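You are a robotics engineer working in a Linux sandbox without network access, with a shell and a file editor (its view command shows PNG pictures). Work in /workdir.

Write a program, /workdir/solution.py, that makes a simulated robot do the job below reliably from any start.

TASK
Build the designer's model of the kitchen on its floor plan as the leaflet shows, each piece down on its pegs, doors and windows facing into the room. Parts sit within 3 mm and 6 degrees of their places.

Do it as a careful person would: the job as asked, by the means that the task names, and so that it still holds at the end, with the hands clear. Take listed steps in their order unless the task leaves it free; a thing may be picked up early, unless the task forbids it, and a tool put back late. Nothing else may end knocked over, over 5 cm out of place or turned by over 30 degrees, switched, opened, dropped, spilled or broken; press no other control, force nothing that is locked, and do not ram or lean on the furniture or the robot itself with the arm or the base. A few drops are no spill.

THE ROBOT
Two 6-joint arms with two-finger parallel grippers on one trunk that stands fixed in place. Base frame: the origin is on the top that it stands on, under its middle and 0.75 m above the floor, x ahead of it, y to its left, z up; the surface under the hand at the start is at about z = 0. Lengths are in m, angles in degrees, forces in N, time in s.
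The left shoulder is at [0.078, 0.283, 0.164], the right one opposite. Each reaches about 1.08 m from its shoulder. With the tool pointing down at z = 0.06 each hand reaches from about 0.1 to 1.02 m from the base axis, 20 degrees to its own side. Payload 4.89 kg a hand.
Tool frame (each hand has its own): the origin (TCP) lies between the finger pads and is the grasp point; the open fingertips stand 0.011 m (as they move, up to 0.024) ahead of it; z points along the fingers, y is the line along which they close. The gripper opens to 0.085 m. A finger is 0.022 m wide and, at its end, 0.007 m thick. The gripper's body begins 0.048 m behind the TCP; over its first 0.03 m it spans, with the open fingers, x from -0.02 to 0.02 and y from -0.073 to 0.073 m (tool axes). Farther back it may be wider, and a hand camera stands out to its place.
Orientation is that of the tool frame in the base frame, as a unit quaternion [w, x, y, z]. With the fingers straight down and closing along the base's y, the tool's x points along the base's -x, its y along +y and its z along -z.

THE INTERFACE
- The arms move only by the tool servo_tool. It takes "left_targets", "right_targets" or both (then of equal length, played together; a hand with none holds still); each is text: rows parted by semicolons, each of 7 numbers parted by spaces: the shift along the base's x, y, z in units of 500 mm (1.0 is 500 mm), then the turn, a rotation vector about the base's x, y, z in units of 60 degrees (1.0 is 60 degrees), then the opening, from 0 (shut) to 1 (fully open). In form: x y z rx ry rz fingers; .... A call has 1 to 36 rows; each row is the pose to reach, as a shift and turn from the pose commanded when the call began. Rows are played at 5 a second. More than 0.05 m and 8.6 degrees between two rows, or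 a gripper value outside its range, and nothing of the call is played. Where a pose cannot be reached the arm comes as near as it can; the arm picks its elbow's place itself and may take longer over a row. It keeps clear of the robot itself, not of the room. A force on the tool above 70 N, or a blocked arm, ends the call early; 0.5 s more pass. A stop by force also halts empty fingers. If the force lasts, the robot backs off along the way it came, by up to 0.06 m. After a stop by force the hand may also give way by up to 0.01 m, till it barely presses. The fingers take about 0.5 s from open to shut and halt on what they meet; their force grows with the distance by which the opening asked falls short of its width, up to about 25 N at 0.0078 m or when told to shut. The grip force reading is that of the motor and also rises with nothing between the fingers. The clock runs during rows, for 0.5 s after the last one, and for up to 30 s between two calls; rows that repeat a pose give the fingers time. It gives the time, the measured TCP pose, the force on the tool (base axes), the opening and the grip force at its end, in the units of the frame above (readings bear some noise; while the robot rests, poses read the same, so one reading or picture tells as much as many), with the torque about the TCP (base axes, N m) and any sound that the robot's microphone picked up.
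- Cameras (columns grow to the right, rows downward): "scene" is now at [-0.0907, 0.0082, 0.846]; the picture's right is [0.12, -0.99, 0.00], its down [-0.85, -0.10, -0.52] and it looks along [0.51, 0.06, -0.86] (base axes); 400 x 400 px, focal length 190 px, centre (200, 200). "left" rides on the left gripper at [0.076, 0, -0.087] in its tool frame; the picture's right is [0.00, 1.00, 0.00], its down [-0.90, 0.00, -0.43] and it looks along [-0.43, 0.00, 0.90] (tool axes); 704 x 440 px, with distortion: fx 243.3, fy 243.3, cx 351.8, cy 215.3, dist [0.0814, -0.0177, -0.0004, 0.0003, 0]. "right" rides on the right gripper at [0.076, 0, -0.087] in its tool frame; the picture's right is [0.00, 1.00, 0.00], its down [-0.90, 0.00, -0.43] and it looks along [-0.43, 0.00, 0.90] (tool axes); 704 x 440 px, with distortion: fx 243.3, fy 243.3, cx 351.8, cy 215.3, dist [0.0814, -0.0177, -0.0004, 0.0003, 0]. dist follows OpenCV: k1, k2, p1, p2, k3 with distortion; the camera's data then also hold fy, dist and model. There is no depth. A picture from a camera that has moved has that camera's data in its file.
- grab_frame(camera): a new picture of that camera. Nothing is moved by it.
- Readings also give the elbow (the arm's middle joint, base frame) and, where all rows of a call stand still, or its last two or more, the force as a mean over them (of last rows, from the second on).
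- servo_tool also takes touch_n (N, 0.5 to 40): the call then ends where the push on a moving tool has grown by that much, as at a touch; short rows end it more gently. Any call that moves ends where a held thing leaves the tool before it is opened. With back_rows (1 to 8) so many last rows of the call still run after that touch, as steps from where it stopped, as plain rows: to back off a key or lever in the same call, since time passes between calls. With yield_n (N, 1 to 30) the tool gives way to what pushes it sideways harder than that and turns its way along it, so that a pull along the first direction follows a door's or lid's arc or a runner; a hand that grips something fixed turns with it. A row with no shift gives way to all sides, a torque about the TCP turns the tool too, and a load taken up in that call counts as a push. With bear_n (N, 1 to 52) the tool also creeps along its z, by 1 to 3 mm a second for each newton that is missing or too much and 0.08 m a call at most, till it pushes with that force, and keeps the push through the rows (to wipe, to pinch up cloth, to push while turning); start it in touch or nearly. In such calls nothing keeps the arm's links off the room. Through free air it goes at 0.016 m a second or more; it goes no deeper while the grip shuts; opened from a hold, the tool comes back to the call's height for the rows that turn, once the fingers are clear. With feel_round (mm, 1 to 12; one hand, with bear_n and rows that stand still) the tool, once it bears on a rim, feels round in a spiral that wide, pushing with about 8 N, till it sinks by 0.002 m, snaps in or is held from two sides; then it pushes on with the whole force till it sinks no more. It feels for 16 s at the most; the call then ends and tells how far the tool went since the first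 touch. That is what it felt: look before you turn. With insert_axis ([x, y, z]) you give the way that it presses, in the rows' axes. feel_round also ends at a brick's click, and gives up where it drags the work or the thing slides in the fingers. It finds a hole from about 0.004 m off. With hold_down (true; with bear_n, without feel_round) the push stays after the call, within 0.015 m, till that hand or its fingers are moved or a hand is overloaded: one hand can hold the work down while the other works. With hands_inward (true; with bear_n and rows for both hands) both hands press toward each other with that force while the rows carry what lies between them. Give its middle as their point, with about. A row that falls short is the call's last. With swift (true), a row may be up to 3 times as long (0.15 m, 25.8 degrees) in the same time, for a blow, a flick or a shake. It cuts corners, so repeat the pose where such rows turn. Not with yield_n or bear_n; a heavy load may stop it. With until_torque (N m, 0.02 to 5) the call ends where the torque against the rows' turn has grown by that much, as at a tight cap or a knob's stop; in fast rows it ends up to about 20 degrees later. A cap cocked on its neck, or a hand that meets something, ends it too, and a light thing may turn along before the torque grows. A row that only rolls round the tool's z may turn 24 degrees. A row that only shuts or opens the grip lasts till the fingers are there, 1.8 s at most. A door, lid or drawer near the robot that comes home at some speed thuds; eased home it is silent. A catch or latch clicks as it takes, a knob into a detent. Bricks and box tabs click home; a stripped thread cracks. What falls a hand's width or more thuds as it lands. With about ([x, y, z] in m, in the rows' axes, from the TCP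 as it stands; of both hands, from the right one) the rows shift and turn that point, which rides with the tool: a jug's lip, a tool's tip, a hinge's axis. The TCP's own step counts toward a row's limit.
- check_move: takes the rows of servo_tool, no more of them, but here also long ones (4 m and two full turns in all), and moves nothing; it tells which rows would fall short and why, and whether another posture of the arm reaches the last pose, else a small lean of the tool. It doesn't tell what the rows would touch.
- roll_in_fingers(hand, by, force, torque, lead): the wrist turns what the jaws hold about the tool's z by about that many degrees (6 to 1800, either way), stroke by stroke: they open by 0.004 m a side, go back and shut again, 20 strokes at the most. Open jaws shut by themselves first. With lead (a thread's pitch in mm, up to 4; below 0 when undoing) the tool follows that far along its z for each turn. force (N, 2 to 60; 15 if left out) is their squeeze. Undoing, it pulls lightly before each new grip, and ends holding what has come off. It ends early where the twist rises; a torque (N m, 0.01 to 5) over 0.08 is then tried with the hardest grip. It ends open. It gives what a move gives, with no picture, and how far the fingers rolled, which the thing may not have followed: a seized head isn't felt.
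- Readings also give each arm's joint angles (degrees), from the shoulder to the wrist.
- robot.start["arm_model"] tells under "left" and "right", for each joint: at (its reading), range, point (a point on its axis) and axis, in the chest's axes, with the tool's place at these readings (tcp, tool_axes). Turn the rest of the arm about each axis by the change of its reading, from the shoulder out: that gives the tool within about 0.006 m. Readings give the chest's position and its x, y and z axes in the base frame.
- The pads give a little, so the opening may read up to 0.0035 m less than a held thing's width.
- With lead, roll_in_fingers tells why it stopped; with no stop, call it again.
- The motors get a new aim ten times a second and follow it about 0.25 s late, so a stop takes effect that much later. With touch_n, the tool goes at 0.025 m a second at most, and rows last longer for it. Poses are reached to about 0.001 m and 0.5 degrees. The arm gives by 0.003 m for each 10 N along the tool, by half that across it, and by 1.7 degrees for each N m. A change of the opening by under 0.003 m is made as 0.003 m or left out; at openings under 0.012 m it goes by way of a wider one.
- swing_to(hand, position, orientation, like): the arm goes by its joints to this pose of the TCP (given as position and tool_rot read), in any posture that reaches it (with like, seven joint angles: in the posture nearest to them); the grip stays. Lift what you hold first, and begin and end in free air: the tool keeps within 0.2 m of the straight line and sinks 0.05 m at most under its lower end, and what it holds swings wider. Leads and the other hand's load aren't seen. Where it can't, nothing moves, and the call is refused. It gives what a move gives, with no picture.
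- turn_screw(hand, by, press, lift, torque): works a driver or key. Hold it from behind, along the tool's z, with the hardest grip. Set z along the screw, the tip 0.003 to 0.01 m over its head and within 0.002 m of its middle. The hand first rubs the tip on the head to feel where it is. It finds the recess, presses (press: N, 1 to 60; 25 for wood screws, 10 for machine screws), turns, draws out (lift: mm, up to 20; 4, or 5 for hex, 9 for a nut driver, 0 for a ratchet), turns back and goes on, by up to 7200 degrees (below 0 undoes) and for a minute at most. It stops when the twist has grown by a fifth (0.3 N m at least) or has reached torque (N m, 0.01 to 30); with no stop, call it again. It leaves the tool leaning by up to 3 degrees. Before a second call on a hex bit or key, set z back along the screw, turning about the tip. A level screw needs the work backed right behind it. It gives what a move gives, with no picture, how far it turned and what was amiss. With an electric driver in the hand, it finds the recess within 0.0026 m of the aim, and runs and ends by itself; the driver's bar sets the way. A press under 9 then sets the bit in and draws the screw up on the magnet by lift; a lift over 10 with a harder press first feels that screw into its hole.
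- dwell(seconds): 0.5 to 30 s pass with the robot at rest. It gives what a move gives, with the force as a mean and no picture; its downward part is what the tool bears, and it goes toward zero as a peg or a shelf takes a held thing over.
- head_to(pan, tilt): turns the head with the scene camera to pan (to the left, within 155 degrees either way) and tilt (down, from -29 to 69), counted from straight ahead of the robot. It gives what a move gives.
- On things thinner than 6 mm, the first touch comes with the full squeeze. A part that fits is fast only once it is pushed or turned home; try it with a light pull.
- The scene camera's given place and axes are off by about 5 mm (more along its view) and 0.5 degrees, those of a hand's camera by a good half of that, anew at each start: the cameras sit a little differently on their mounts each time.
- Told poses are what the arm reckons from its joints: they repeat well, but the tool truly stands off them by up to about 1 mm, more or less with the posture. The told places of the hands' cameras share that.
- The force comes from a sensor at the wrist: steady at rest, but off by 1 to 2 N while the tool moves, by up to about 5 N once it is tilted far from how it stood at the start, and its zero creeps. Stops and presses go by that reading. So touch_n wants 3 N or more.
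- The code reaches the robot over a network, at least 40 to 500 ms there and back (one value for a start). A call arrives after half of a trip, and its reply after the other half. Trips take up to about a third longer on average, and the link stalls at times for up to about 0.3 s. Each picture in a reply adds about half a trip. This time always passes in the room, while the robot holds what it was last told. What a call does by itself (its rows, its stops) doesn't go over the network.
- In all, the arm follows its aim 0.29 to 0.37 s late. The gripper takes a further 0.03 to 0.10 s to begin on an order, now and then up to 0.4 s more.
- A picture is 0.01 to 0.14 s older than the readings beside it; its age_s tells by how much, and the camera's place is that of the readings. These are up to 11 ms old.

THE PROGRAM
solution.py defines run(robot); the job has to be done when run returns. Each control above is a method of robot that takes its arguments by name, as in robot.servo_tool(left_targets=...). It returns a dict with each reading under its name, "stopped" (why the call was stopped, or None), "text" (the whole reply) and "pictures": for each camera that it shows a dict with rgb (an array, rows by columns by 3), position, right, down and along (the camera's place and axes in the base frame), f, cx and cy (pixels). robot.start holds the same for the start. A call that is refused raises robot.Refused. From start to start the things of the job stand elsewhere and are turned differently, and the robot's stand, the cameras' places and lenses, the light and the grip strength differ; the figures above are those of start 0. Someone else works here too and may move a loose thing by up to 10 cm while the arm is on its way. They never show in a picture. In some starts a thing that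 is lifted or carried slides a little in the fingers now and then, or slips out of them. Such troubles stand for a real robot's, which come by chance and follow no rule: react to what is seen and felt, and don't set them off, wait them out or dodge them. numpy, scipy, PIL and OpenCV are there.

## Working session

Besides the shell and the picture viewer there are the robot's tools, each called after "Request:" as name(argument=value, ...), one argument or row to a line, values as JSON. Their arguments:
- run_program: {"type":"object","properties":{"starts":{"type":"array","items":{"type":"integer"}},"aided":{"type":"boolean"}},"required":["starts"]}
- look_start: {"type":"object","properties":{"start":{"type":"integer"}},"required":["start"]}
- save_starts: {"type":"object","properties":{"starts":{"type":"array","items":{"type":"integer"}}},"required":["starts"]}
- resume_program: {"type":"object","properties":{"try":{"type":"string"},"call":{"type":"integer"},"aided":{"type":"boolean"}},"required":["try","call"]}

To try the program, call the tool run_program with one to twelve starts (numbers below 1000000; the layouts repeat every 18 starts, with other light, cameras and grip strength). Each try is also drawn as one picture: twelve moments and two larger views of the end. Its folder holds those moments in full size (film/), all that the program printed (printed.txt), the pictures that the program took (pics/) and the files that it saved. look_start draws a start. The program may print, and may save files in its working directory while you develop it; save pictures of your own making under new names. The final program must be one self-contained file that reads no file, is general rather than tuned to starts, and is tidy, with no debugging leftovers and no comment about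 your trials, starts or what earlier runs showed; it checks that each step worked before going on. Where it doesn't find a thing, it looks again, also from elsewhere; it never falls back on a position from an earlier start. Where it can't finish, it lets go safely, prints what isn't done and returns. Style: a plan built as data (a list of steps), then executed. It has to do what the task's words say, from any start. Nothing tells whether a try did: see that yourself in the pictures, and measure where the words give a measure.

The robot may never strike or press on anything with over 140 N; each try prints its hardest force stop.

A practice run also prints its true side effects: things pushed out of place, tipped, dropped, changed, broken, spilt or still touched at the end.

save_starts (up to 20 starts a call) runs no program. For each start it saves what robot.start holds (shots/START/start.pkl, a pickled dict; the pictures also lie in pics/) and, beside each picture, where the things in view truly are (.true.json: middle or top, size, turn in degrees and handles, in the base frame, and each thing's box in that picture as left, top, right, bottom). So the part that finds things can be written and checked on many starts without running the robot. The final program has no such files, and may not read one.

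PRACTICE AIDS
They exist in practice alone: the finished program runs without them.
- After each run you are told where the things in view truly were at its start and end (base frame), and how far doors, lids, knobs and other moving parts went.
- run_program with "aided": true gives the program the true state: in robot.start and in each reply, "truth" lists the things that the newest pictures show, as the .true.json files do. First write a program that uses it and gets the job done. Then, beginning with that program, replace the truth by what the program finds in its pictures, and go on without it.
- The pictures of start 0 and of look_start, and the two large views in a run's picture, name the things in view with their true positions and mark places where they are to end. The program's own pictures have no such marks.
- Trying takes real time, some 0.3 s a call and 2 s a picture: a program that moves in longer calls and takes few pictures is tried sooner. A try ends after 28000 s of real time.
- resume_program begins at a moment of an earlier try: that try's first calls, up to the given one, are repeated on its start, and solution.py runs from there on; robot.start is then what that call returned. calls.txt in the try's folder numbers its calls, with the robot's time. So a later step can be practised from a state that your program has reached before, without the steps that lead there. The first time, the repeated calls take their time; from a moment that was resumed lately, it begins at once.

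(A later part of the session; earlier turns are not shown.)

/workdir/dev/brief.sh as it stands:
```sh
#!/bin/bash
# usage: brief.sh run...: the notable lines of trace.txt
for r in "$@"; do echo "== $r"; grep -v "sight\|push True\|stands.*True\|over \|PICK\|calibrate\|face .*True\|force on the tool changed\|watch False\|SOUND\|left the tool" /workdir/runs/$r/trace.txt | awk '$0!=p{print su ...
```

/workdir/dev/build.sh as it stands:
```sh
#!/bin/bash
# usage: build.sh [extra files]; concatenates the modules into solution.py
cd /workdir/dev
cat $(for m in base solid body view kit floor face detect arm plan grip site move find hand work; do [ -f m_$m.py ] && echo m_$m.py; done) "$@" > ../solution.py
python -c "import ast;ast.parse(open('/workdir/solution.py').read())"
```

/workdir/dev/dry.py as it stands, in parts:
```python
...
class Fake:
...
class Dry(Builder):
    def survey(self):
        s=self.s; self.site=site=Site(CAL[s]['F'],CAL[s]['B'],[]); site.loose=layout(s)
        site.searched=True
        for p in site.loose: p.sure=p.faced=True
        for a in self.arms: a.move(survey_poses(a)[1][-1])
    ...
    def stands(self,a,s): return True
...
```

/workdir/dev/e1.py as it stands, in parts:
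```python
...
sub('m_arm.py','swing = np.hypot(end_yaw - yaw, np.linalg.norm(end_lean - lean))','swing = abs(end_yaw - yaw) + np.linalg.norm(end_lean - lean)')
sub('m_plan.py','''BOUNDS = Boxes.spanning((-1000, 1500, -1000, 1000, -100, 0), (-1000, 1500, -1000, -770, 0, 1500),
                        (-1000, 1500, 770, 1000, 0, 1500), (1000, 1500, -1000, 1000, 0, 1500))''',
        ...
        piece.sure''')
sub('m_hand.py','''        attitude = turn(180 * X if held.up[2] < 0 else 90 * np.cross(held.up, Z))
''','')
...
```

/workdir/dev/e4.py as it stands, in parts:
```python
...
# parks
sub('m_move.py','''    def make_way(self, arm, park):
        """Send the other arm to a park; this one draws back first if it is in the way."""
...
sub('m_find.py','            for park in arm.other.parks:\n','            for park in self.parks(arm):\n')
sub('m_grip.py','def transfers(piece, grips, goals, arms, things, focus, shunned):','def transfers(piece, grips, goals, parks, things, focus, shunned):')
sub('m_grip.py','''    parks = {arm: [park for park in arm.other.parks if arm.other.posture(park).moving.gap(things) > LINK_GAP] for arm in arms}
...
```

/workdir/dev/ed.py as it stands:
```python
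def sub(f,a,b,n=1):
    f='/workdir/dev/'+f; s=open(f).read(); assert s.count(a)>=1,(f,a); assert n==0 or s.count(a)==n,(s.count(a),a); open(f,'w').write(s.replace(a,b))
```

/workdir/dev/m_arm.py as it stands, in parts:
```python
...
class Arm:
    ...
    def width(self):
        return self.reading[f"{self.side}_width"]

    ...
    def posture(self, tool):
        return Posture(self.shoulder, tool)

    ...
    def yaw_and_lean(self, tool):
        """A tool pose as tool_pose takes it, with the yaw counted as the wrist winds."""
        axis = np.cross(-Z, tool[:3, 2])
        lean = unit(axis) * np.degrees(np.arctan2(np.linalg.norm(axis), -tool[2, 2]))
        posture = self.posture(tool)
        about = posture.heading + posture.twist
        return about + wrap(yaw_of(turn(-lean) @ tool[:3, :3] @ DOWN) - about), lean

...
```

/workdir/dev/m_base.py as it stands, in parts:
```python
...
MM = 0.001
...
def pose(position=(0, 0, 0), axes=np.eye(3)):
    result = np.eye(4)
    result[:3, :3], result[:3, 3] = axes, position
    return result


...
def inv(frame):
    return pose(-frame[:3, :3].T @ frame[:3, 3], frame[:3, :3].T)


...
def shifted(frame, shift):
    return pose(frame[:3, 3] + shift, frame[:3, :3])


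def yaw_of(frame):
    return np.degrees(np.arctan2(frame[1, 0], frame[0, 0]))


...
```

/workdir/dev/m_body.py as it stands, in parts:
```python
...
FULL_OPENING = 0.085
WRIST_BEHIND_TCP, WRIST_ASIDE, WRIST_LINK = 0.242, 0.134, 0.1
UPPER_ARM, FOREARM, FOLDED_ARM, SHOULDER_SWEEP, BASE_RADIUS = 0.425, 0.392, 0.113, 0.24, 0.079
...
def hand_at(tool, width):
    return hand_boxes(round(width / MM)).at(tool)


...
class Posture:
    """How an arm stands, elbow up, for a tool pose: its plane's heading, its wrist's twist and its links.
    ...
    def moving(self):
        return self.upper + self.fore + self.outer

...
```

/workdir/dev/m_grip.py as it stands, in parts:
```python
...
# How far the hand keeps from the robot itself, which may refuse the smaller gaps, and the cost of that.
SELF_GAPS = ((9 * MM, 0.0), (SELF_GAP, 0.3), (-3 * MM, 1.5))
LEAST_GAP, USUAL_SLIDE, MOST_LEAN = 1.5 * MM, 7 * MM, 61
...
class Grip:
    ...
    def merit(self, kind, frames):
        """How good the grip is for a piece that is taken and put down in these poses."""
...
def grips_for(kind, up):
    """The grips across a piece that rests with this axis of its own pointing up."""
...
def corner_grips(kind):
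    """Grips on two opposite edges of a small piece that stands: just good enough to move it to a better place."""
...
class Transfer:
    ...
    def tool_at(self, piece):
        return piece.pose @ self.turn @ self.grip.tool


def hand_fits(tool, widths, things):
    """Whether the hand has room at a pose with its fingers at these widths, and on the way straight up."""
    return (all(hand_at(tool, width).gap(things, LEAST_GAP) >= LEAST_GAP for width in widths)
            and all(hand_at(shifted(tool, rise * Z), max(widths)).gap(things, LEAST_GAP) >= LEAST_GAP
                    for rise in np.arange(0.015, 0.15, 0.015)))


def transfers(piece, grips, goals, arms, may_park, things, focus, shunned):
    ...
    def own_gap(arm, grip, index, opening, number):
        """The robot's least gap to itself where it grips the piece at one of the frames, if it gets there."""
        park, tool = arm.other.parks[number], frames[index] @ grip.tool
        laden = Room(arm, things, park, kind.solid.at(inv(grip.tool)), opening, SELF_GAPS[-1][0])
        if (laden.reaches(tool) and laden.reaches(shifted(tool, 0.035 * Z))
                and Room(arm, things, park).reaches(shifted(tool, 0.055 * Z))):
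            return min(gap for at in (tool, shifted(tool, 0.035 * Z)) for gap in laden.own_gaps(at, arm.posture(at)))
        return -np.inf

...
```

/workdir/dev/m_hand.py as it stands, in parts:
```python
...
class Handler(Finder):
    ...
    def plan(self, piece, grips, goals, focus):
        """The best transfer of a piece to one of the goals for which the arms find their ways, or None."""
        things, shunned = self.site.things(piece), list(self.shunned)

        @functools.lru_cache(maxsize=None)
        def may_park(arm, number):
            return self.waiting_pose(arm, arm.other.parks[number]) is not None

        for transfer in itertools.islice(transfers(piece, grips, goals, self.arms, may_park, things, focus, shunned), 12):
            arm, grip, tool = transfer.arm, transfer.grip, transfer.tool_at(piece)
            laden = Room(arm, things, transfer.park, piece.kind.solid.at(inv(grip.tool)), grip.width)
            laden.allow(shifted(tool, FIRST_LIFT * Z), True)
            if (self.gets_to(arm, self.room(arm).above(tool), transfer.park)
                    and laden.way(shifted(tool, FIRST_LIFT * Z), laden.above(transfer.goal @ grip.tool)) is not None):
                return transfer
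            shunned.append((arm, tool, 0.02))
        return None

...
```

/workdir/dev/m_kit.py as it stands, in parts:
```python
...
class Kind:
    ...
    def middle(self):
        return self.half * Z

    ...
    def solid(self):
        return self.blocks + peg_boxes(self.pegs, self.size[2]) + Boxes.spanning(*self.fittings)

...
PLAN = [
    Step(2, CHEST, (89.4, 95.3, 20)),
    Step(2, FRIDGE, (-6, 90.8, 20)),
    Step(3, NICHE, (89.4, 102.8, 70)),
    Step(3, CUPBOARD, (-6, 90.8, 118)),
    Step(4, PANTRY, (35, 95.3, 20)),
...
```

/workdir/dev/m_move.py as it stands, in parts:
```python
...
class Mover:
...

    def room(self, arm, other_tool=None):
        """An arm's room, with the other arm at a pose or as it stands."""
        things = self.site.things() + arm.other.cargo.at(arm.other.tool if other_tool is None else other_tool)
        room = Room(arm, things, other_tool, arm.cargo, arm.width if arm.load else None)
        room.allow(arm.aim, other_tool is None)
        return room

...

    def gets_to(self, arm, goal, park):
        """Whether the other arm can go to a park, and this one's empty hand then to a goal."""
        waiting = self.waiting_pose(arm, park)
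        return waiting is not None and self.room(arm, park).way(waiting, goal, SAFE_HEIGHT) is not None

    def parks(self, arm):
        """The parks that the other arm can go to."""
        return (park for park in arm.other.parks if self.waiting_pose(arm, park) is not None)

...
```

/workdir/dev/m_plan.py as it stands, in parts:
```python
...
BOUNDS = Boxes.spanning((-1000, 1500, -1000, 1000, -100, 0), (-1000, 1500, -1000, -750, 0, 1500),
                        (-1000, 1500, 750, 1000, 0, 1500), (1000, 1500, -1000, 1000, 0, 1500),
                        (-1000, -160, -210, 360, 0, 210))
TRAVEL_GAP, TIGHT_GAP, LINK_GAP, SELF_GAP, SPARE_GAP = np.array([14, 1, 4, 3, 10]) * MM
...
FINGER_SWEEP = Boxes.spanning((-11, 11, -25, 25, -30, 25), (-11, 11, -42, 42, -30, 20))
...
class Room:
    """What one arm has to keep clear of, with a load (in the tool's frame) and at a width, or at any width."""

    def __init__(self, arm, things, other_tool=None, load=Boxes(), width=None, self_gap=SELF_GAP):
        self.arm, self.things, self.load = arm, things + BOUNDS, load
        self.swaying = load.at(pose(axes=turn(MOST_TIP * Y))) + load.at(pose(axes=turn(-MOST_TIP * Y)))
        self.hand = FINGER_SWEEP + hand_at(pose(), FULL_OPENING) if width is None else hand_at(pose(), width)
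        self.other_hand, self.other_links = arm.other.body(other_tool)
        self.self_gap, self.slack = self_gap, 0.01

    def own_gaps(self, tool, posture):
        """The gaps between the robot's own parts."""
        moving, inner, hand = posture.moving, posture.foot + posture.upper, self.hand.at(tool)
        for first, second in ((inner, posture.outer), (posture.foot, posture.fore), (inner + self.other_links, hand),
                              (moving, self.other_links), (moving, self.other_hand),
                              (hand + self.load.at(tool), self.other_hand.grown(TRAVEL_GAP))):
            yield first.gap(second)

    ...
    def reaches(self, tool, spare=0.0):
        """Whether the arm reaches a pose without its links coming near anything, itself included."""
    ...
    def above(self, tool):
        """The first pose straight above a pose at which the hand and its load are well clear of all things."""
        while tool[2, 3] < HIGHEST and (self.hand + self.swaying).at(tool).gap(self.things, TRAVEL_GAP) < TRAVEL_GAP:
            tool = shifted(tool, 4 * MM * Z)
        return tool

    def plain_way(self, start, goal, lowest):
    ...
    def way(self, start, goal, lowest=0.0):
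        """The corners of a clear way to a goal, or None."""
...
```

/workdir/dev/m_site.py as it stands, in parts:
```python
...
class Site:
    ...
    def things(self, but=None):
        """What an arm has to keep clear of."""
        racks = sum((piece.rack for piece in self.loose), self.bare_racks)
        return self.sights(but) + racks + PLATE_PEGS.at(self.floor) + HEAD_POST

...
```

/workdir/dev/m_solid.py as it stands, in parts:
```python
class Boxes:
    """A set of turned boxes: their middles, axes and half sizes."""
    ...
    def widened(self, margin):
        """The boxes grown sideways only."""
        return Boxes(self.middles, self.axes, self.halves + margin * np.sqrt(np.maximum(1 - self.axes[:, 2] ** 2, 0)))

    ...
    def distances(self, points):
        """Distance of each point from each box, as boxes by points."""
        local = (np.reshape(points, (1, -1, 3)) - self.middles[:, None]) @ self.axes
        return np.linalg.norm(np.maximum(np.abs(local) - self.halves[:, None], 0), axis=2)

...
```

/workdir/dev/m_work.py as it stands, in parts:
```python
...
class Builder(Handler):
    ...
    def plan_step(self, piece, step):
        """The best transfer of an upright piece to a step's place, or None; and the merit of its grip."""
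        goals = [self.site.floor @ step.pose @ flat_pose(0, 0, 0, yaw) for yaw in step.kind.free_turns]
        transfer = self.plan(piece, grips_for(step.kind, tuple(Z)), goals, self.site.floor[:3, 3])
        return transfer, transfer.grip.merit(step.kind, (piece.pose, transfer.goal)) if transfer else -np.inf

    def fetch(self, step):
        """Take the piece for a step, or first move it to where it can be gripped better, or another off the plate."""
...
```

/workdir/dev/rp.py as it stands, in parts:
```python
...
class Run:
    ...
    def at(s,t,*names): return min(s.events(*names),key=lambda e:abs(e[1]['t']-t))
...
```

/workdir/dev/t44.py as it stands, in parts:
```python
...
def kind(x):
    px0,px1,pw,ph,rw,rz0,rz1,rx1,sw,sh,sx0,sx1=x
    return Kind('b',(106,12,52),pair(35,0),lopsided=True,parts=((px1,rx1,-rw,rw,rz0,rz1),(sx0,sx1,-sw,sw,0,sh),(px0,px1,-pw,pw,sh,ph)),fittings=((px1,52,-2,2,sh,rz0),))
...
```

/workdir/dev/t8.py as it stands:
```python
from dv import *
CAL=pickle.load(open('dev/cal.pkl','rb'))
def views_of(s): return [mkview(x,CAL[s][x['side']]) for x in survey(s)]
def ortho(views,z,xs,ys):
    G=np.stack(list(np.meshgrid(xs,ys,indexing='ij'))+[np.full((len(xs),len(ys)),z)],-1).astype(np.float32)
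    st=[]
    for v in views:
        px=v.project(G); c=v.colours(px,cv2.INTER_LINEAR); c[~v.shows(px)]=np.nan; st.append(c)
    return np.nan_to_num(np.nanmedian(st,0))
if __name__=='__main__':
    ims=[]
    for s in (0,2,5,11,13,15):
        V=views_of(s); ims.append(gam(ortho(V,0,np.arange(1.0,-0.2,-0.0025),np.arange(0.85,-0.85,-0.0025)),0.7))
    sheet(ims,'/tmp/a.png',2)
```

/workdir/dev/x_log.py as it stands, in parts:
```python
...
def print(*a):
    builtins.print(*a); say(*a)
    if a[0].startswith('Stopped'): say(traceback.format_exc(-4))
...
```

```bash
cd /workdir && export OMP_NUM_THREADS=1 OPENBLAS_NUM_THREADS=1; cat > dev/u23.py <<'E'
from dry import *
import dv
s=int(sys.argv[1]); name=sys.argv[2]
b=Dry(Fake()); b.s=s; b.survey(); site=b.site
step=[st for st in PLAN if st.kind.name==name][0]
site.built=tuple(PLAN[:PLAN.index(step)])
for st in site.built: site.loose.remove([p for p in site.loose if p.kind is st.kind][0])
p=[p for p in site.loose if p.kind is step.kind][0]
print([(q.kind.name,q.middle.round(2).tolist(),round(yaw_of(q.pose))) for q in site.loose])
_i=Posture.__init__
def init(s,sh,tool):
    _i(s,sh,tool); r=np.hypot(*(s.wrist-sh)[:2]); l=np.linalg.norm(s.fore_end-sh); s.slack=min(r-WRIST_ASIDE,l-FOLDED_ARM,UPPER_ARM+FOREARM-l)
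Posture.__init__=init
t,m=b.plan_step(p,step); print(t,m)
_p=Dry.pick
def pk(self,p,t):
    T=t.tool_at(p); q=t.arm.posture(T); print(t.arm.side,T[:3,3].round(3),t.arm.yaw_and_lean(T),'dot',q.along@q.aside,[k for k,z in enumerate(t.arm.other.parks) if z is t.park]); _p(self,p,t)
Dry.pick=pk
b.fetch(step)
E
timeout 500 python dev/u23.py 12 microwave 2>&1 | cut -c1-250
```

```text
[('arch', [0.34, 0.45, 0.08], 3), ('hutch wall', [0.34, 0.5, 0.08], 3), ('patio door wall', [0.38, -0.39, 0.07], -93), ('window wall', [0.37, -0.44, 0.06], -93), ('microwave', [0.19, -0.4, 0.01], -134)]
None -inf
Traceback (most recent call last):
  File "/workdir/dev/u23.py", line 19, in <module>
    b.fetch(step)
    ~~~~~~~^^^^^^
  File "sol", line 2322, in fetch
dv.Trouble: the microwave can't be taken
```

```bash
cd /workdir && export OMP_NUM_THREADS=1 OPENBLAS_NUM_THREADS=1; cat dev/dv.py; for k in 1 2 3; do echo park $k; timeout 100 python - <<E | cut -c1-200 | tail -7 | head -4
import sys; sys.path.insert(0,'dev'); sys.argv=['',"12","microwave","$k"]
exec(open('dev/u15.py').read().split('import dv')[0])
E
done
```

```text
import sys,pickle,glob,time,os
sys.path.insert(0,'/workdir/dev')
from util import sheet,gam,Image
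MODS=[m for m in ['base','solid','body','view','kit','floor','face','detect','arm','plan','grip','site','move','find','hand','work'] if os.path.exists(f'/workdir/dev/m_{m}.py')]
exec(compile(''.join(open(f'/workdir/dev/m_{m}.py').read() for m in MODS),'sol','exec'),globals())
SH={'left':np.array([0.06,0.42,0.164]),'right':np.array([0.06,-0.42,0.164])}
def tool_of(r,side):
    q=r[side+'_tool_rot']; return pose(r[side+'_position'],Rotation.from_quat([*q[1:],q[0]]).as_matrix())
def survey(s): return pickle.load(open(f'/workdir/runs/{"007" if s<9 else "008"}_start{s}/survey.pkl','rb'))
def mkview(x,mount=np.zeros(6)):
    r=x['r'];side=x['side'];other='left' if side=='right' else 'right'
    cov=[hand_at(tool_of(r,side),r[side+'_width'])[:-2].grown(0.001),hand_at(tool_of(r,other),r[other+'_width'])]+[Posture(SH[k],tool_of(r,k)).links for k in SH]
    v=View(x['pic'],mount,cov); v.side=side; return v
def truth(o):
    d={}
    for x in o:
        for t in x['truth'] or []: d[(t['name'].replace('model ',''),tuple(t['centre']))]=t
    return d
def draw(v,pts,col=(255,0,0),im=None,sc=2):
    if im is None: im=cv2.resize(v.rgb.astype(np.uint8),None,fx=sc,fy=sc,interpolation=cv2.INTER_CUBIC)
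    for p in v.project(pts): 
        q=np.round((p+0.5)*sc-0.5).astype(int)
        if 0<=q[0]<im.shape[1] and 0<=q[1]<im.shape[0]: im[q[1]:q[1]+1+(sc>2),q[0]:q[0]+1+(sc>2)]=col
    return im
park 1
left Counter({'slack': 296, 'fit': 287}) 461
(-9, np.float64(0.24), -71, [99.0, 99.0, -4.0, -1.0, 99.0, 50.0, -8.0, 85.0], [99.0, 99.0, -3.0, 36.0, 92.0, 50.0])
(-9, np.float64(0.04), -71, [99.0, 99.0, -4.0, -0.0, 99.0, 50.0, -8.0, 85.0], [99.0, 99.0, -3.0, 37.0, 91.0, 50.0])
(-10, np.float64(0.93), -71, [99.0, 99.0, -4.0, -6.0, 99.0, 50.0, -9.0, 87.0], [99.0, 99.0, -4.0, 29.0, 99.0, 50.0])
park 2
left Counter({'slack': 296, 'fit': 287}) 461
(-54, np.float64(0.18), -78, [99.0, 99.0, -52.0, -54.0, 99.0, 50.0, -54.0, 14.0], [99.0, 99.0, -44.0, -34.0, 99.0, 50.0])
(-54, np.float64(0.18), -78, [99.0, 99.0, -52.0, -54.0, 99.0, 50.0, -54.0, 14.0], [99.0, 99.0, -44.0, -34.0, 99.0, 50.0])
(-54, np.float64(0.05), -78, [99.0, 99.0, -51.0, -54.0, 99.0, 50.0, -54.0, 14.0], [99.0, 99.0, -45.0, -34.0, 99.0, 50.0])
park 3
left Counter({'slack': 296, 'fit': 287}) 461
(-9, np.float64(0.24), -71, [99.0, 99.0, -4.0, 14.0, 99.0, 50.0, -8.0, 85.0], [99.0, 99.0, -3.0, 36.0, 99.0, 50.0])
(-9, np.float64(0.04), -71, [99.0, 99.0, -4.0, 14.0, 99.0, 50.0, -8.0, 85.0], [99.0, 99.0, -3.0, 37.0, 99.0, 50.0])
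(-10, np.float64(0.93), -71, [99.0, 99.0, -4.0, 12.0, 99.0, 50.0, -9.0, 87.0], [99.0, 99.0, -4.0, 31.0, 99.0, 50.0])
```

```bash
cd /workdir && export OMP_NUM_THREADS=1 OPENBLAS_NUM_THREADS=1; sed -i "s#open(f'/workdir/dev/m_{m}.py').read() for m in MODS#open(os.environ.get('SRC','/workdir/dev')+f'/m_{m}.py').read() for m in MODS#" dev/dv.py; SRC=/workdir/dev/old/v030 timeout 500 python dev/dry.py 12 -v | cut -c1-200 | tail -12
```

```text
   island base left w48 o64 contact [ 0.  0. 28.] sh 0.02 lean 0 0 merit 0.98 park [0] shun 0
   sink unit left w32 o48 contact [ 0.  0. 26.] sh 0.02 lean 0 0 merit 0.98 park [0] shun 0
   balustrade right w12 o28 contact [-0.  0. 47.] sh 0.03 lean 0 0 merit 0.97 park [0] shun 0
   island top right w55 o71 contact [0. 0. 6.] sh 0.04 lean 0 0 merit 0.96 park [1] shun 0
   sink counter left w34 o50 contact [0. 0. 6.] sh 0.04 lean 0 0 merit 0.96 park [0] shun 0
   pedal bin right w16 o32 contact [ 0. -0. 15.] sh 0.14 lean 0 0 merit 0.86 park [0] shun 0
Trouble: the microwave can't be taken.
Trouble: the microwave can't be taken.
Trouble: the microwave can't be taken.
Trouble: the microwave can't be taken.
  FAILED the troubles can't be mended
  cpu 278 robot 863
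```

```bash
cd /workdir && export OMP_NUM_THREADS=1 OPENBLAS_NUM_THREADS=1; ls -d runs/*start12; cat > dev/u24.py <<'E'
from dry import *
s=int(sys.argv[1]); name=sys.argv[2]
b=Dry(Fake()); b.s=s; b.survey(); site=b.site
step=[st for st in PLAN if st.kind.name==name][0]
site.built=tuple(PLAN[:PLAN.index(step)])
for st in site.built: site.loose.remove([p for p in site.loose if p.kind is st.kind][0])
p=[p for p in site.loose if p.kind is step.kind][0]; things=site.things(p); print(p.middle,yaw_of(p.pose),[a.shoulder for a in b.arms],site.floor[:3,3])
a=b.arms[1]
for G,nm in (grips_for(p.kind,tuple(Z)),'plain'),(corner_grips(p.kind),'corner'):
  best=[]
  for g in G:
    T=p.pose@g.tool; q=a.posture(T); m=g.merit(p.kind,(p.pose,p.pose))
    if m<-0.5 or q.slack<0.01 or abs(q.twist)>170 or not hand_fits(T,(g.width,g.width+0.006),things+BOUNDS): continue
    r=Room(a,things,a.other.parks[3],Boxes(),g.width+0.006); og=np.array([[*r.own_gaps(t,a.posture(t))] for t in (T,shifted(T,0.035*Z))]).min(0)
    D=r.things.distances(q.moving.middles)-q.moving.radii; i,j=np.unravel_index(D.argmin(),D.shape)
    r2=Room(a,things,a.other.parks[3]); t=shifted(T,0.055*Z); G2=np.array(list(r2.own_gaps(t,a.posture(t))))
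    y,l=a.yaw_and_lean(T)
    best.append((round(y),l[:2].round().tolist(),round(m,2),(np.minimum(og,.099)*1000).round().tolist()[2:5],round(G2.min()*1000),round(D.min()*1000),r.things.middles[i].round(2).tolist(),q.moving.middles[j].round(2).tolist(),q.moving.radii[j].round(3).item()))
  seen=set()
  for x in sorted(best,key=lambda x:-x[2]):
    k=(x[0],tuple(x[1]))
    if k not in seen and min(x[3])>-25: seen.add(k); print(nm,*x)
E
python dev/u24.py 12 microwave | cut -c1-200
```

```text
runs/008_start12
runs/017_start12
runs/018_start12
[ 0.19200819 -0.40000907  0.0085    ] -134.40442845668588 [array([ 0.0599, -0.4199,  0.1639]), array([0.0599, 0.4201, 0.1639])] [0.34624908 0.0535825  0.        ]
plain -224 [0.0, -0.0] 0.98 [-10.0, 8.0, 99.0] -14 -11 [-0.1, 0.0, 0.45] [0.01, 0.06, 0.39] 0.082
plain -134 [0.0, -0.0] 0.98 [-7.0, 8.0, 99.0] -7 -11 [-0.1, 0.0, 0.45] [0.01, 0.06, 0.39] 0.082
plain -44 [0.0, -0.0] 0.98 [-10.0, 8.0, 99.0] -14 -11 [-0.1, 0.0, 0.45] [0.01, 0.06, 0.39] 0.082
plain 46 [0.0, -0.0] 0.98 [-18.0, 8.0, 99.0] -18 -11 [-0.1, 0.0, 0.45] [0.01, 0.06, 0.39] 0.082
plain -224 [-8.0, -9.0] 0.77 [-22.0, -13.0, 99.0] -23 -8 [-0.1, 0.0, 0.45] [-0.01, 0.08, 0.41] 0.082
plain -44 [-8.0, -9.0] 0.77 [-22.0, -13.0, 99.0] -23 -8 [-0.1, 0.0, 0.45] [-0.01, 0.08, 0.41] 0.082
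plain -224 [8.0, 9.0] 0.7 [-8.0, 26.0, 96.0] -11 -7 [-0.1, 0.0, 0.45] [0.02, 0.04, 0.35] 0.082
plain -44 [8.0, 9.0] 0.7 [-8.0, 26.0, 96.0] -11 -7 [-0.1, 0.0, 0.45] [0.02, 0.04, 0.35] 0.082
corner 81 [0.0, -0.0] 0.98 [-19.0, 9.0, 99.0] -27 -9 [-0.1, 0.0, 0.45] [0.01, 0.06, 0.39] 0.082
corner -99 [0.0, -0.0] 0.98 [-19.0, 9.0, 99.0] -27 -9 [-0.1, 0.0, 0.45] [0.01, 0.06, 0.39] 0.082
corner 81 [-44.0, 7.0] -0.15 [-2.0, 58.0, 99.0] -3 -25 [0.24, -0.06, 0.13] [0.25, -0.12, 0.13] 0.04
corner -99 [-44.0, 7.0] -0.15 [-2.0, 58.0, 99.0] -3 -25 [0.24, -0.06, 0.13] [0.25, -0.12, 0.13] 0.04
```

Request:
look_start(
  start=12,
)

```text
time: 0.0
left_position: [0.6096, 0.3979, 0.2945]
left_tool_rot: [0.0, 0.0, 1.0, 0.0]
left_contact_force: [0.0, 0.0, 0.0]
left_torque: [0.0, 0.0, 0.0]
left_width: 0.0851
left_gripper_force: 0.0
left_joint angles: [-11.8, 6.0, 0.0, 91.4, 97.4, 90.0, -11.8]
left_elbow: [0.105, 0.4219, 0.5871]
right_position: [0.5527, -0.0958, 0.3096]
right_tool_rot: [0.001, 0.001, 1.0, 0.001]
right_contact_force: [0.0, 0.0, 0.0]
right_torque: [0.0, 0.0, 0.0]
right_width: 0.0851
right_gripper_force: 0.0
right_joint angles: [20.2, 11.3, 0.0, 83.0, 94.4, 89.9, 20.2]
right_elbow: [0.1348, -0.385, 0.5811]
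chest position: [-0.0, 0.0001, 0.1641]
chest axes: [[1.0, -0.0004, 0.0], [0.0004, 1.0, 0.0], [0.0, 0.0, 1.0]]
head pan, tilt: [3.2, 64.5]
pictures: runs/032_start12/pics/000_scene.png, runs/032_start12/pics/000_right.png, runs/032_start12/pics/000_left.png
```

View /workdir/runs/032_start12/pics/000_scene.png

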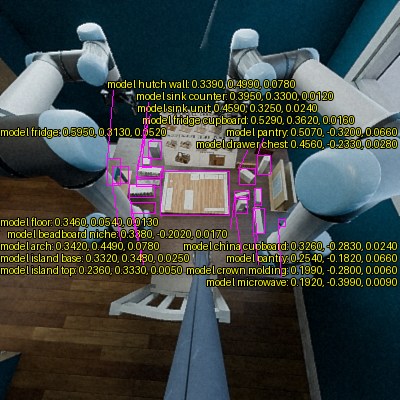

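```bash
cd /workdir && cat dev/x_post.py | head -40; ls runs | grep -n "029\|028"; cat runs/029*/printed.txt | cut -c1-200 | head -30
```

```text
def run(robot):
    import pickle
    b = Builder(robot); right, left = b.arms
    def rows(arm, poses):
        return "; ".join(" ".join(f"{v:.6f}" for v in np.r_[(p[:3,3]-arm.aim[:3,3])/0.5, rotvec_of(p@inv(arm.aim))/60, 1.0]) for p in poses)
    for a in b.arms: a.move(shifted(a.aim,(0.36-a.aim[2,3])*Z))
    right.move(right.parks[0]); pics=[]
    for eye,target in (((0.3,0.15,0.45),(-0.1,0,0.35)),((0.3,-0.1,0.45),(-0.1,0,0.35))):
        tool=tool_seeing(np.array(eye),np.array(target),SIGHTS[0])
        print(left.yaw_and_lean(tool))
        left.move(tool); pics.append(robot.grab_frame(camera='left')['pictures']['left'])
    pickle.dump(pics,open('post.pkl','wb'))
    left.move(left.parks[3])
    right.move(tool_pose((0.35,-0.05,0.2),0))
    for p in ((0.3,0.1,0.15),(0.2,0.2,0.1),(0.2,0.36,0.03),(0.15,0.29,0.03),(0.1,0.2,0.03),(0.05,0.2,0.03),(0.0,0.2,0.03),(0.14,0.3,0.03)):
        r=robot.check_move(right_targets=rows(right,[tool_pose(p,60)]))
        print(p, r['text'][:400].replace('\n',' '))
64:028_start22cat: 'runs/029*/printed.txt': No such file or directory
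```

```bash
cd /workdir && cut -c1-330 runs/028_start22/printed.txt | head -20; N=14 dev/brief.sh 027_start22; grep -n "microwave" runs/018_start12/trace.txt runs/018_start12/printed.txt 2>/dev/null | cut -c1-200 | head
```

```text
800 1213
 30, 31, 32, 33, 34, 35 (row 16: the arm would meet the other arm; short by 0.005 m and 0.0 degrees; another posture of the arm reaches the last pose)
ort: row 32, 33, 34, 35 (row 32: the arm would meet the other arm; short by 0.004 m and 0.0 degrees; another posture of the arm reaches the last pose)
 m and 0.0 degrees; no clear posture reaches the last pose from here; it does with the tool turned by [11.0, -2.0, -10.0] degrees about the base axes)
== 027_start22
  109 survey [0.362,0.054] -90.9 missing [] []
  164   set down [0.4,-0.17,0.0]
  198 examine drawer chest True 0.97 -> 0.85 [0.37,-0.16,0.02] true-est [0.3,-0.1,0.0] 0
  846   push False [0.2,1.4,3.1] 0.8 [0.6,1.1,3.5] 1.6
  853   push False [0.3,1.5,2.2] 1.0 [-0.4,3.1,4.5] 1.8
  861   push False [-0.2,-0.5,3.0] 1.8 [-1.3,-2.5,7.6] 2.8
 1071 Trouble: the balustrade has left the fingers.
 1085 detect [0.22,0.66,-0.41,0.03] missing ['balustrade'] [('islan', 89, '[0.195,0.356,0.005]', '[0.0,0.0,1.0]'), ('sink ', 87, '[0.402,0.3
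 1127 examine balustrade True 0.57 -> 0.81 [0.48,-0.22,0.03] true-est None
 1244   set down [0.28,0.35,0.0]
 1250 Trouble: the island top has left the fingers.
 1269 detect [-0.03,0.41,0.14,0.58] missing [] [('sink ', 82, '[0.403,0.365,0.005]', '[0.0,0.0,1.0]'), ('islan', 82, '[0.177,0.334,0.005]', 
 1316   set down [0.28,0.35,0.0]
 1360 examine island top True 0.88 -> 0.91 [0.28,0.35,0.0] true-est [-0.3,-0.6,0.0] 180
runs/018_start12/printed.txt:127: 1241 PICK microwave right [0.19,-0.4,0.01] w34 o40 contact [-1.0,-1.0,13.0] lean 45 merit -0.17
runs/018_start12/printed.txt:131: 1330 examine microwave True 0.90 -> 0.81 [0.28,-0.28,0.01] true-est [0.1,-0.4,0.5] 0
runs/018_start12/printed.txt:132: 1330 PICK microwave right [0.28,-0.28,0.01] w20 o36 contact [0.0,0.0,9.0] lean 0 merit 0.75
runs/018_start12/printed.txt:138: 1378   stands microwave True 1.00/1.00/46 [-0.1,0.1,-0.7][0.7,-0.2,0.3] looks 0 true [0.0,0.5,0.5] 0
runs/018_start12/printed.txt:183: 1810   stands microwave True 0.90/0.90/78 [-0.3,0.2,-0.1][-0.4,-0.0,-0.1] looks 0 true [0.0,0.6,0.5] 0
```

```bash
cd /workdir && export OMP_NUM_THREADS=1 OPENBLAS_NUM_THREADS=1; sed -e 's/a=b.arms\[1\]/a=b.arms[0]/; s/parks\[3\]/parks[0]/g; s/tolist()\[2:5\]/tolist()[:3]/; s/m<-0.5/m<-2.5/; s/q.moving.radii\[j\].round(3).item()/round(q.slack*1000),round(q.twist)/' dev/u24.py > dev/u25.py; python dev/u25.py 12 microwave | cut -c1-200; python - <<'E'
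import sys; sys.path.insert(0,'dev')
from rp import *
R=Run('018_start12'); e=R.at(1275,'lifted'); a=e[1]['arms']['right']; print(e[1]['t'],a['load']['name'])
b=Builder(R); arm=b.arms[0]; b.arms[1].reading=e[1]['arms']['left']['reading']
for dz in (-0.012,0,0.023,0.043):
    T=shifted(a['aim'],dz*Z); q=arm.posture(T); r=Room(arm,Boxes(),None,Boxes(),0.04)
    print(T[:3,3].round(3),arm.yaw_and_lean(T),np.round(np.array(list(r.own_gaps(T,q)))*1000),np.round(np.array(list(Room(arm,Boxes()).own_gaps(T,q)))*1000)[2],round(q.slack,3),round(q.twist))
E
```

```text
[ 0.19200819 -0.40000907  0.0085    ] -134.40442845668588 [array([ 0.0599, -0.4199,  0.1639]), array([0.0599, 0.4201, 0.1639])] [0.34624908 0.0535825  0.        ]
corner 81 [-44.0, 7.0] -0.15 [-1.0, 4.0, -2.0] -3 60 [0.38, -0.39, 0.07] [0.19, -0.37, 0.23] 37 52
corner -99 [-44.0, 7.0] -0.15 [-1.0, 4.0, -2.0] -3 60 [0.38, -0.39, 0.07] [0.19, -0.37, 0.23] 37 -128
corner 81 [-56.0, 9.0] -0.62 [38.0, 42.0, 2.0] -3 29 [0.24, -0.06, 0.13] [0.23, -0.16, 0.17] 73 37
1290.0 microwave
[ 0.196 -0.383  0.027] (np.float64(79.64921874839104), array([-44.31446158,   8.09914918,   0.        ])) [  9.  14.   3. 343. 568.  50.] -12.0 0.048 50
[ 0.196 -0.383  0.039] (np.float64(79.64921874839104), array([-44.31446158,   8.09914918,   0.        ])) [ 16.  20.   3. 354. 566.  50.] -11.0 0.054 50
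[ 0.196 -0.383  0.062] (np.float64(79.64921874839104), array([-44.31446158,   8.09914918,   0.        ])) [ 32.  33.   5. 373. 561.  50.] -7.0 0.068 50
[ 0.196 -0.383  0.082] (np.float64(79.64921874839104), array([-44.31446158,   8.09914918,   0.        ])) [ 47.  46.  11. 378. 556.  50.] 1.0 0.081 50
```

```bash
cd /workdir/dev && export OMP_NUM_THREADS=1 OPENBLAS_NUM_THREADS=1; python - <<'E'
from ed import sub
sub('m_plan.py','''            tool = shifted(tool, 4 * MM * Z)
        return tool
''','''            tool = shifted(tool, 4 * MM * Z)
        return next(filter(self.reaches, (shifted(tool, rise * Z) for rise in np.arange(0, 0.07, 0.01))), tool)
''')
sub('m_grip.py','reaches(shifted(tool, 0.055 * Z))','reaches(shifted(tool, 0.09 * Z))')
E
cd ..; (python dev/dry.py 12 0 1 2 3 4 5 6 7 > /tmp/d1.txt 2>&1 & python dev/dry.py 8 9 10 11 13 14 15 16 17 > /tmp/d2.txt 2>&1; wait); cat /tmp/d1.txt /tmp/d2.txt | cut -c1-160
```

```text
Still running in the background as job /tmp/bash_jobs.1000/bd051e9f2765 (pid 5819).
```

```bash
cat /tmp/bash_jobs.1000/bd051e9f2765/stdout; cd /workdir; dev/build.sh x_log.py
```

```text
layout 12
Trouble: the microwave can't be taken.
Trouble: the microwave can't be taken.
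Trouble: the microwave can't be taken.
Trouble: the microwave can't be taken.
  FAILED the troubles can't be mended
  cpu 292 robot 894
layout 0
  cpu 100 robot 1221
layout 1
   crown molding right w33 o49 contact [-62.   0.  10.] sh 0.68 lean 22 22 merit -0.81 park [0] shun 0
   set down crown molding [ 0.28 -0.27  0.  ]
  cpu 181 robot 1259
layout 2
   pantry left w33 o49 contact [-7.  0. 68.] sh 0.28 lean 33 57 merit -0.09 park [0] shun 0
   set down pantry [0.35 0.28 0.  ]
   island top right w55 o71 contact [  0. -35.   6.] sh 0.04 lean 0 0 merit 0.09 park [3] shun 0
   set down island top [0.28 0.38 0.  ]
  cpu 123 robot 1268
layout 3
   beadboard niche right w18 o28 contact [-20.   0.  16.] sh 0.05 lean 22 22 merit 0.29 park [0] shun 0
   set down beadboard niche [ 0.33 -0.22  0.  ]
   crown molding left w33 o49 contact [52.  0.  8.] sh 0.19 lean 12 12 merit -0.12 park [3] shun 0
   set down crown molding [ 0.33 -0.27  0.  ]
   island top left w55 o71 contact [  0. -47.   7.] sh 0.97 lean 33 33 merit -1.32 park [0] shun 0
   set down island top [0.3  0.35 0.  ]
  cpu 251 robot 1348
layout 4
   island top right w55 o71 contact [ 0. 52.  7.] sh 0.33 lean 12 12 merit -0.31 park [3] shun 0
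   set down island top [0.28 0.35 0.  ]
  cpu 158 robot 1284
layout 5
   crown molding left w33 o49 contact [-23.   0.   8.] sh 0.19 lean 12 12 merit 0.13 park [0] shun 0
   set down crown molding [ 0.35 -0.32  0.  ]
  cpu 97 robot 1199
layout 6
   crown molding right w33 o49 contact [-62.   0.   8.] sh 0.19 lean 12 12 merit -0.24 park [0] shun 0
   set down crown molding [ 0.28 -0.3   0.  ]
  cpu 85 robot 1214
layout 7
   set down pantry [ 0.65 -0.4   0.  ]
  cpu 66 robot 1243
layout 8
  cpu 100 robot 1218
layout 9
   pedal bin right w16 o32 contact [ 0. -1. 15.] sh 0.14 lean 33 33 merit 0.52 park [0] shun 0
   set down pedal bin [ 0.28 -0.32  0.  ]
  cpu 94 robot 1238
layout 10
   beadboard niche right w18 o34 contact [-2.  0. 18.] sh 0.10 lean 33 33 merit 0.54 park [0] shun 0
   set down beadboard niche [ 0.55 -0.5   0.  ]
   beadboard niche right w18 o34 contact [-2.  0. 18.] sh 0.10 lean 33 33 merit 0.54 park [0] shun 0
   knee wall right w20 o30 contact [-0.  0. 54.] sh 0.64 lean 0 0 merit 0.36 park [0] shun 0
   set down knee wall [ 0.38 -0.32  0.  ]
  cpu 98 robot 1260
layout 11
   pantry right w27 o43 contact [  0.  -9. 106.] sh 0.03 lean 33 33 merit 0.40 park [0] shun 0
   set down pantry [ 0.33 -0.42  0.  ]
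   crown molding right w33 o49 contact [13.  0.  9.] sh 0.68 lean 33 33 merit -0.37 park [0] shun 0
   set down crown molding [ 0.58 -0.4   0.  ]
   island top left w55 o71 contact [0. 1. 7.] sh 0.54 lean 22 22 merit 0.31 park [0] shun 0
   set down island top [0.55 0.28 0.  ]
   pedal bin right w16 o26 contact [ 0. -1. 15.] sh 0.14 lean 33 33 merit 0.52 park [0] shun 0
   set down pedal bin [ 0.28 -0.32  0.  ]
  cpu 252 robot 1367
layout 13
   crown molding left w33 o49 contact [57.  0.  8.] sh 0.19 lean 12 12 merit -0.13 park [1] shun 0
   set down crown molding [ 0.33 -0.35  0.  ]
   microwave right w20 o36 contact [ 0. -3. 12.] sh 0.26 lean 22 22 merit 0.52 park [0] shun 0
   set down microwave [ 0.3  -0.37  0.  ]
  cpu 154 robot 1333
layout 14
   beadboard niche right w18 o34 contact [-15.   0.  16.] sh 0.05 lean 22 22 merit 0.42 park [0] shun 0
   set down beadboard niche [ 0.6  -0.32  0.  ]
   set down pantry [ 0.33 -0.3   0.  ]
   island top right w55 o71 contact [  0. -25.   6.] sh 0.04 lean 0 0 merit 0.24 park [3] shun 0
   set down island top [0.28 0.33 0.  ]
  cpu 158 robot 1308
layout 15
   crown molding left w33 o49 contact [4. 0. 9.] sh 0.48 lean 22 22 merit 0.28 park [3] shun 0
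   set down crown molding [ 0.35 -0.22  0.  ]
  cpu 107 robot 1289
layout 16
   island top left w55 o71 contact [  0. -57.   8.] sh 0.54 lean 22 22 merit -0.70 park [0] shun 0
   set down island top [0.28 0.33 0.  ]
  cpu 161 robot 1274
layout 17
   crown molding right w33 o49 contact [1. 0. 9.] sh 0.48 lean 22 22 merit 0.36 park [0] shun 0
   set down crown molding [ 0.35 -0.22  0.  ]
  cpu 90 robot 1229
```

```bash
cd /workdir && export OMP_NUM_THREADS=1 OPENBLAS_NUM_THREADS=1; cat > dev/u26.py <<'E'
exec(open('dev/u24.py').read().split('a=b.arms[1]')[0])
a=b.arms[0]; park=a.other.parks[0]
for g in corner_grips(p.kind):
    T=p.pose@g.tool; y,l=a.yaw_and_lean(T)
    if l[0]>-40 or abs(l[1])>12: continue
    m=g.merit(p.kind,(p.pose,p.pose))
    op=g.width+0.006; r=Room(a,things,park,p.kind.solid.at(inv(g.tool)),op,-3*MM)
    print(round(y),l.round()[:2],round(m,2),(g.contact/MM).round(),hand_fits(T,(g.width,op),things.widened(MM)+BOUNDS),np.round(np.array(list(r.own_gaps(T,a.posture(T))))*1000,1)[:3],r.reaches(T),r.reaches(shifted(T,.035*Z)),[Room(a,things,park).reaches(shifted(T,h*Z)) for h in (.055,.07,.09,.12)])
E
python dev/u26.py 12 microwave | cut -c1-200 | sed 's/np.//g' | grep "] True" | head -50
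```

```text
81 [-44.   7.] -0.94 [-1. -1. 13.] True [ 1.5  6.4 -1.1] True True [False, False, False, False]
81 [-44.   7.] -0.71 [-1. -0. 13.] True [ 0.8  5.8 -1.4] True True [False, False, False, False]
81 [-44.   7.] -0.49 [-1. -0. 13.] True [ 0.1  5.1 -1.7] True True [False, False, False, False]
81 [-44.   7.] -0.28 [-0. -0. 12.] True [-0.8  4.3 -2. ] True True [False, False, False, False]
81 [-44.   7.] -0.15 [-0. -0. 12.] True [-1.5  3.8 -2.2] True True [False, False, False, False]
81 [-44.   7.] -0.32 [-2. -1. 14.] True [4.7 9.9 1.2] True True [False, False, False, False]
81 [-44.   7.] -0.17 [-1. -1. 13.] True [4.  9.4 0.9] True True [False, False, False, False]
81 [-56.   9.] -1.58 [-1. -1. 13.] True [40.2 43.8  1.3] True True [False, False, False, False]
81 [-56.   9.] -1.27 [-1. -0. 13.] True [39.7 43.4  1.4] True True [False, False, False, False]
81 [-56.   9.] -1.05 [-1. -0. 12.] True [39.3 43.1  1.4] True True [False, False, False, False]
81 [-56.   9.] -0.83 [-1. -0. 12.] True [38.8 42.7  1.5] True True [False, False, False, False]
81 [-56.   9.] -0.62 [-0. -0. 11.] True [38.2 42.3  1.6] True True [False, False, False, False]
-99 [-44.   7.] -0.32 [-2. -1. 14.] True [4.7 9.9 1.2] True True [False, False, False, False]
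-99 [-44.   7.] -0.17 [-1. -1. 13.] True [4.  9.4 0.9] True True [False, False, False, False]
-99 [-44.   7.] -0.94 [-1. -1. 13.] True [ 1.5  6.4 -1.1] True True [False, False, False, False]
-99 [-44.   7.] -0.71 [-1. -0. 13.] True [ 0.8  5.8 -1.4] True True [False, False, False, False]
-99 [-44.   7.] -0.49 [-1. -0. 13.] True [ 0.1  5.1 -1.7] True True [False, False, False, False]
-99 [-44.   7.] -0.28 [-0. -0. 12.] True [-0.8  4.3 -2. ] True True [False, False, False, False]
-99 [-44.   7.] -0.15 [-0. -0. 12.] True [-1.5  3.8 -2.2] True True [False, False, False, False]
-99 [-56.   9.] -1.58 [-1. -1. 13.] False [40.2 43.8  1.3] True True [False, False, False, False]
-99 [-56.   9.] -1.27 [-1. -0. 13.] False [39.7 43.4  1.4] True True [False, False, False, False]
-99 [-56.   9.] -1.05 [-1. -0. 12.] False [39.3 43.1  1.4] True True [False, False, False, False]
-99 [-56.   9.] -0.83 [-1. -0. 12.] False [38.8 42.7  1.5] True True [False, False, False, False]
-99 [-56.   9.] -0.62 [-0. -0. 11.] False [38.2 42.3  1.6] True True [False, False, False, False]
```

```bash
cd /workdir && export OMP_NUM_THREADS=1 OPENBLAS_NUM_THREADS=1; cat > dev/u26.py <<'E'
exec(open('dev/u24.py').read().split('a=b.arms[1]')[0])
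a=b.arms[0]; park=a.other.parks[0]
for g in corner_grips(p.kind):
    T=p.pose@g.tool; y,l=a.yaw_and_lean(T)
    m=g.merit(p.kind,(p.pose,p.pose))
    if l[0]>-40 or abs(l[1])>12 or m<-0.65: continue
    op=g.width+0.006; r=Room(a,things,park,Boxes(),op,-3*MM)
    if hand_fits(T,(g.width,op),things.widened(MM)+BOUNDS):
        print(round(y),l.round()[:2],round(m,2),[round(min(r.own_gaps(t,a.posture(t)))*1000) for h in np.arange(0,.16,.015) for t in [shifted(T,h*Z)]], round((Room(a,things,park).above(T)-T)[2,3]*1000))
E
python dev/u26.py 12 microwave | cut -c1-200
```

```text
[ 0.19200819 -0.40000907  0.0085    ] -134.40442845668588 [array([ 0.0599, -0.4199,  0.1639]), array([0.0599, 0.4201, 0.1639])] [0.34624908 0.0535825  0.        ]
81 [-44.   7.] -0.49 [-2, 1, 2, 6, 9, 9, 9, 9, 10, 13, 14] 170
81 [-44.   7.] -0.28 [-2, 1, 2, 5, 9, 9, 9, 9, 10, 13, 14] 174
81 [-44.   7.] -0.15 [-2, 1, 2, 5, 9, 9, 9, 9, 9, 12, 14] 174
81 [-44.   7.] -0.32 [1, 2, 4, 7, 12, 12, 12, 12, 13, 16, 16] 168
81 [-44.   7.] -0.17 [1, 2, 3, 7, 12, 13, 12, 12, 13, 16, 16] 168
81 [-56.   9.] -0.62 [2, 1, 2, 6, 10, 15, 15, 15, 14, 15, 15] 168
-99 [-44.   7.] -0.32 [1, 2, 4, 7, 12, 12, 12, 12, 13, 16, 16] 168
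-99 [-44.   7.] -0.17 [1, 2, 3, 7, 12, 13, 12, 12, 13, 16, 16] 168
-99 [-44.   7.] -0.49 [-2, 1, 2, 6, 9, 9, 9, 9, 10, 13, 14] 170
-99 [-44.   7.] -0.28 [-2, 1, 2, 5, 9, 9, 9, 9, 10, 13, 14] 174
-99 [-44.   7.] -0.15 [-2, 1, 2, 5, 9, 9, 9, 9, 9, 12, 14] 174
```

```bash
cd /workdir/dev && export OMP_NUM_THREADS=1 OPENBLAS_NUM_THREADS=1; grep -n "Room(" m_*.py | cut -c1-160; python - <<'E'
from ed import sub
sub('m_plan.py','''    """What one arm has to keep clear of, with a load (in the tool's frame) and at a width, or at any width."""

    def __init__(self, arm, things, other_tool=None, load=Boxes(), width=None, self_gap=SELF_GAP):
''','''    """What one arm has to keep clear of, with a load (in the tool's frame) and its fingers at a width.

    An empty hand keeps so far from things that its fingers may open and shut.
    """

    def __init__(self, arm, things, other_tool, load, width, self_gap=SELF_GAP):
''')
sub('m_plan.py','''        self.hand = FINGER_SWEEP + hand_at(pose(), FULL_OPENING) if width is None else hand_at(pose(), width)
''','''        self.own_hand = hand_at(pose(), width)
        self.hand = self.own_hand if load else FINGER_SWEEP + hand_at(pose(), FULL_OPENING)
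''')
sub('m_plan.py','posture.foot + posture.upper, self.hand.at(tool)','posture.foot + posture.upper, self.own_hand.at(tool)')
sub('m_move.py','''    def room(self, arm, other_tool=None):
        """An arm's room, with the other arm at a pose or as it stands."""
''','''    def room(self, arm, other_tool=None, opening=None):
        """An arm's room, with the other arm at a pose and the fingers at an opening, or as they stand."""
''')
sub('m_move.py','arm.width if arm.load else None)','arm.width if arm.load else opening or arm.opening)')
sub('m_move.py','''    def gets_to(self, arm, goal, park):''','''    def gets_to(self, arm, goal, park, opening=None):''')
sub('m_move.py','self.room(arm, park).way(waiting, goal','self.room(arm, park, opening).way(waiting, goal')
sub('m_hand.py','''            if (self.gets_to(arm, self.room(arm).above(tool), transfer.park)
''','''            hover = self.room(arm, transfer.park, transfer.opening).above(tool)
            if (self.gets_to(arm, hover, transfer.park, transfer.opening)
''')
sub('m_grip.py','''        if (laden.reaches(tool) and laden.reaches(shifted(tool, 0.035 * Z))
                and Room(arm, things, park).reaches(shifted(tool, 0.09 * Z))):
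            return min(gap for at in (tool, shifted(tool, 0.035 * Z)) for gap in laden.own_gaps(at, arm.posture(at)))
''','''        rising = [shifted(tool, rise * Z) for rise in (0, 0.035, 0.07)]
        if all(map(laden.reaches, rising)):
            return min(gap for at in rising for gap in laden.own_gaps(at, arm.posture(at)))
''')
E
cd ..; (timeout 570 python dev/dry.py 12 4 > /tmp/d1.txt 2>&1 & timeout 570 python dev/dry.py 3 11 > /tmp/d2.txt 2>&1; wait); cat /tmp/d1.txt /tmp/d2.txt | cut -c1-160
```

```text
m_grip.py:126:        laden = Room(arm, things, park, kind.solid.at(inv(grip.tool)), opening, SELF_GAPS[-1][0])
m_grip.py:128:                and Room(arm, things, park).reaches(shifted(tool, 0.09 * Z))):
m_hand.py:78:            laden = Room(arm, things, transfer.park, piece.kind.solid.at(inv(grip.tool)), grip.width)
m_move.py:19:        room = Room(arm, things, other_tool, arm.cargo, arm.width if arm.load else None)
layout 12
   microwave right w34 o40 contact [-0. -0. 12.] sh 0.57 lean 45 45 merit -0.15 park [0] shun 0
   set down microwave [ 0.28 -0.27  0.  ]
  cpu 174 robot 1264
layout 4
   island top right w55 o71 contact [ 0. 54.  7.] sh 0.33 lean 12 12 merit -0.36 park [1] shun 0
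   set down island top [0.28 0.35 0.  ]
  cpu 95 robot 1257
layout 3
   beadboard niche right w18 o28 contact [-20.   0.  16.] sh 0.05 lean 22 22 merit 0.29 park [0] shun 0
   set down beadboard niche [ 0.33 -0.22  0.  ]
   crown molding left w33 o49 contact [52.  0.  8.] sh 0.19 lean 12 12 merit -0.12 park [3] shun 0
   set down crown molding [ 0.33 -0.27  0.  ]
   island top right w55 o71 contact [  0. -45.   6.] sh 0.04 lean 0 0 merit 0.05 park [3] shun 0
   set down island top [0.3  0.35 0.  ]
  cpu 214 robot 1343
layout 11
   pantry right w27 o43 contact [  0.  -9. 106.] sh 0.03 lean 33 33 merit 0.40 park [0] shun 0
   set down pantry [ 0.33 -0.42  0.  ]
   crown molding right w33 o49 contact [-24.   0.   9.] sh 0.48 lean 22 22 merit -0.28 park [0] shun 0
   set down crown molding [ 0.53 -0.4   0.  ]
   island top left w55 o71 contact [0. 1. 7.] sh 0.54 lean 22 22 merit 0.31 park [0] shun 0
   set down island top [0.55 0.28 0.  ]
   pedal bin right w16 o26 contact [ 0. -1. 15.] sh 0.14 lean 33 33 merit 0.52 park [0] shun 0
   set down pedal bin [ 0.28 -0.32  0.  ]
  cpu 219 robot 1355
```

```bash
cd /workdir/dev && python - <<'E'
from ed import sub
sub('m_grip.py','(SELF_GAP, 0.3), (-3 * MM, 1.5))','(SELF_GAP, 0.3), (0.0, 1.0), (-3 * MM, 1.5))')
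E
cd ..; dev/build.sh x_log.py
```

```text
(no output)
```

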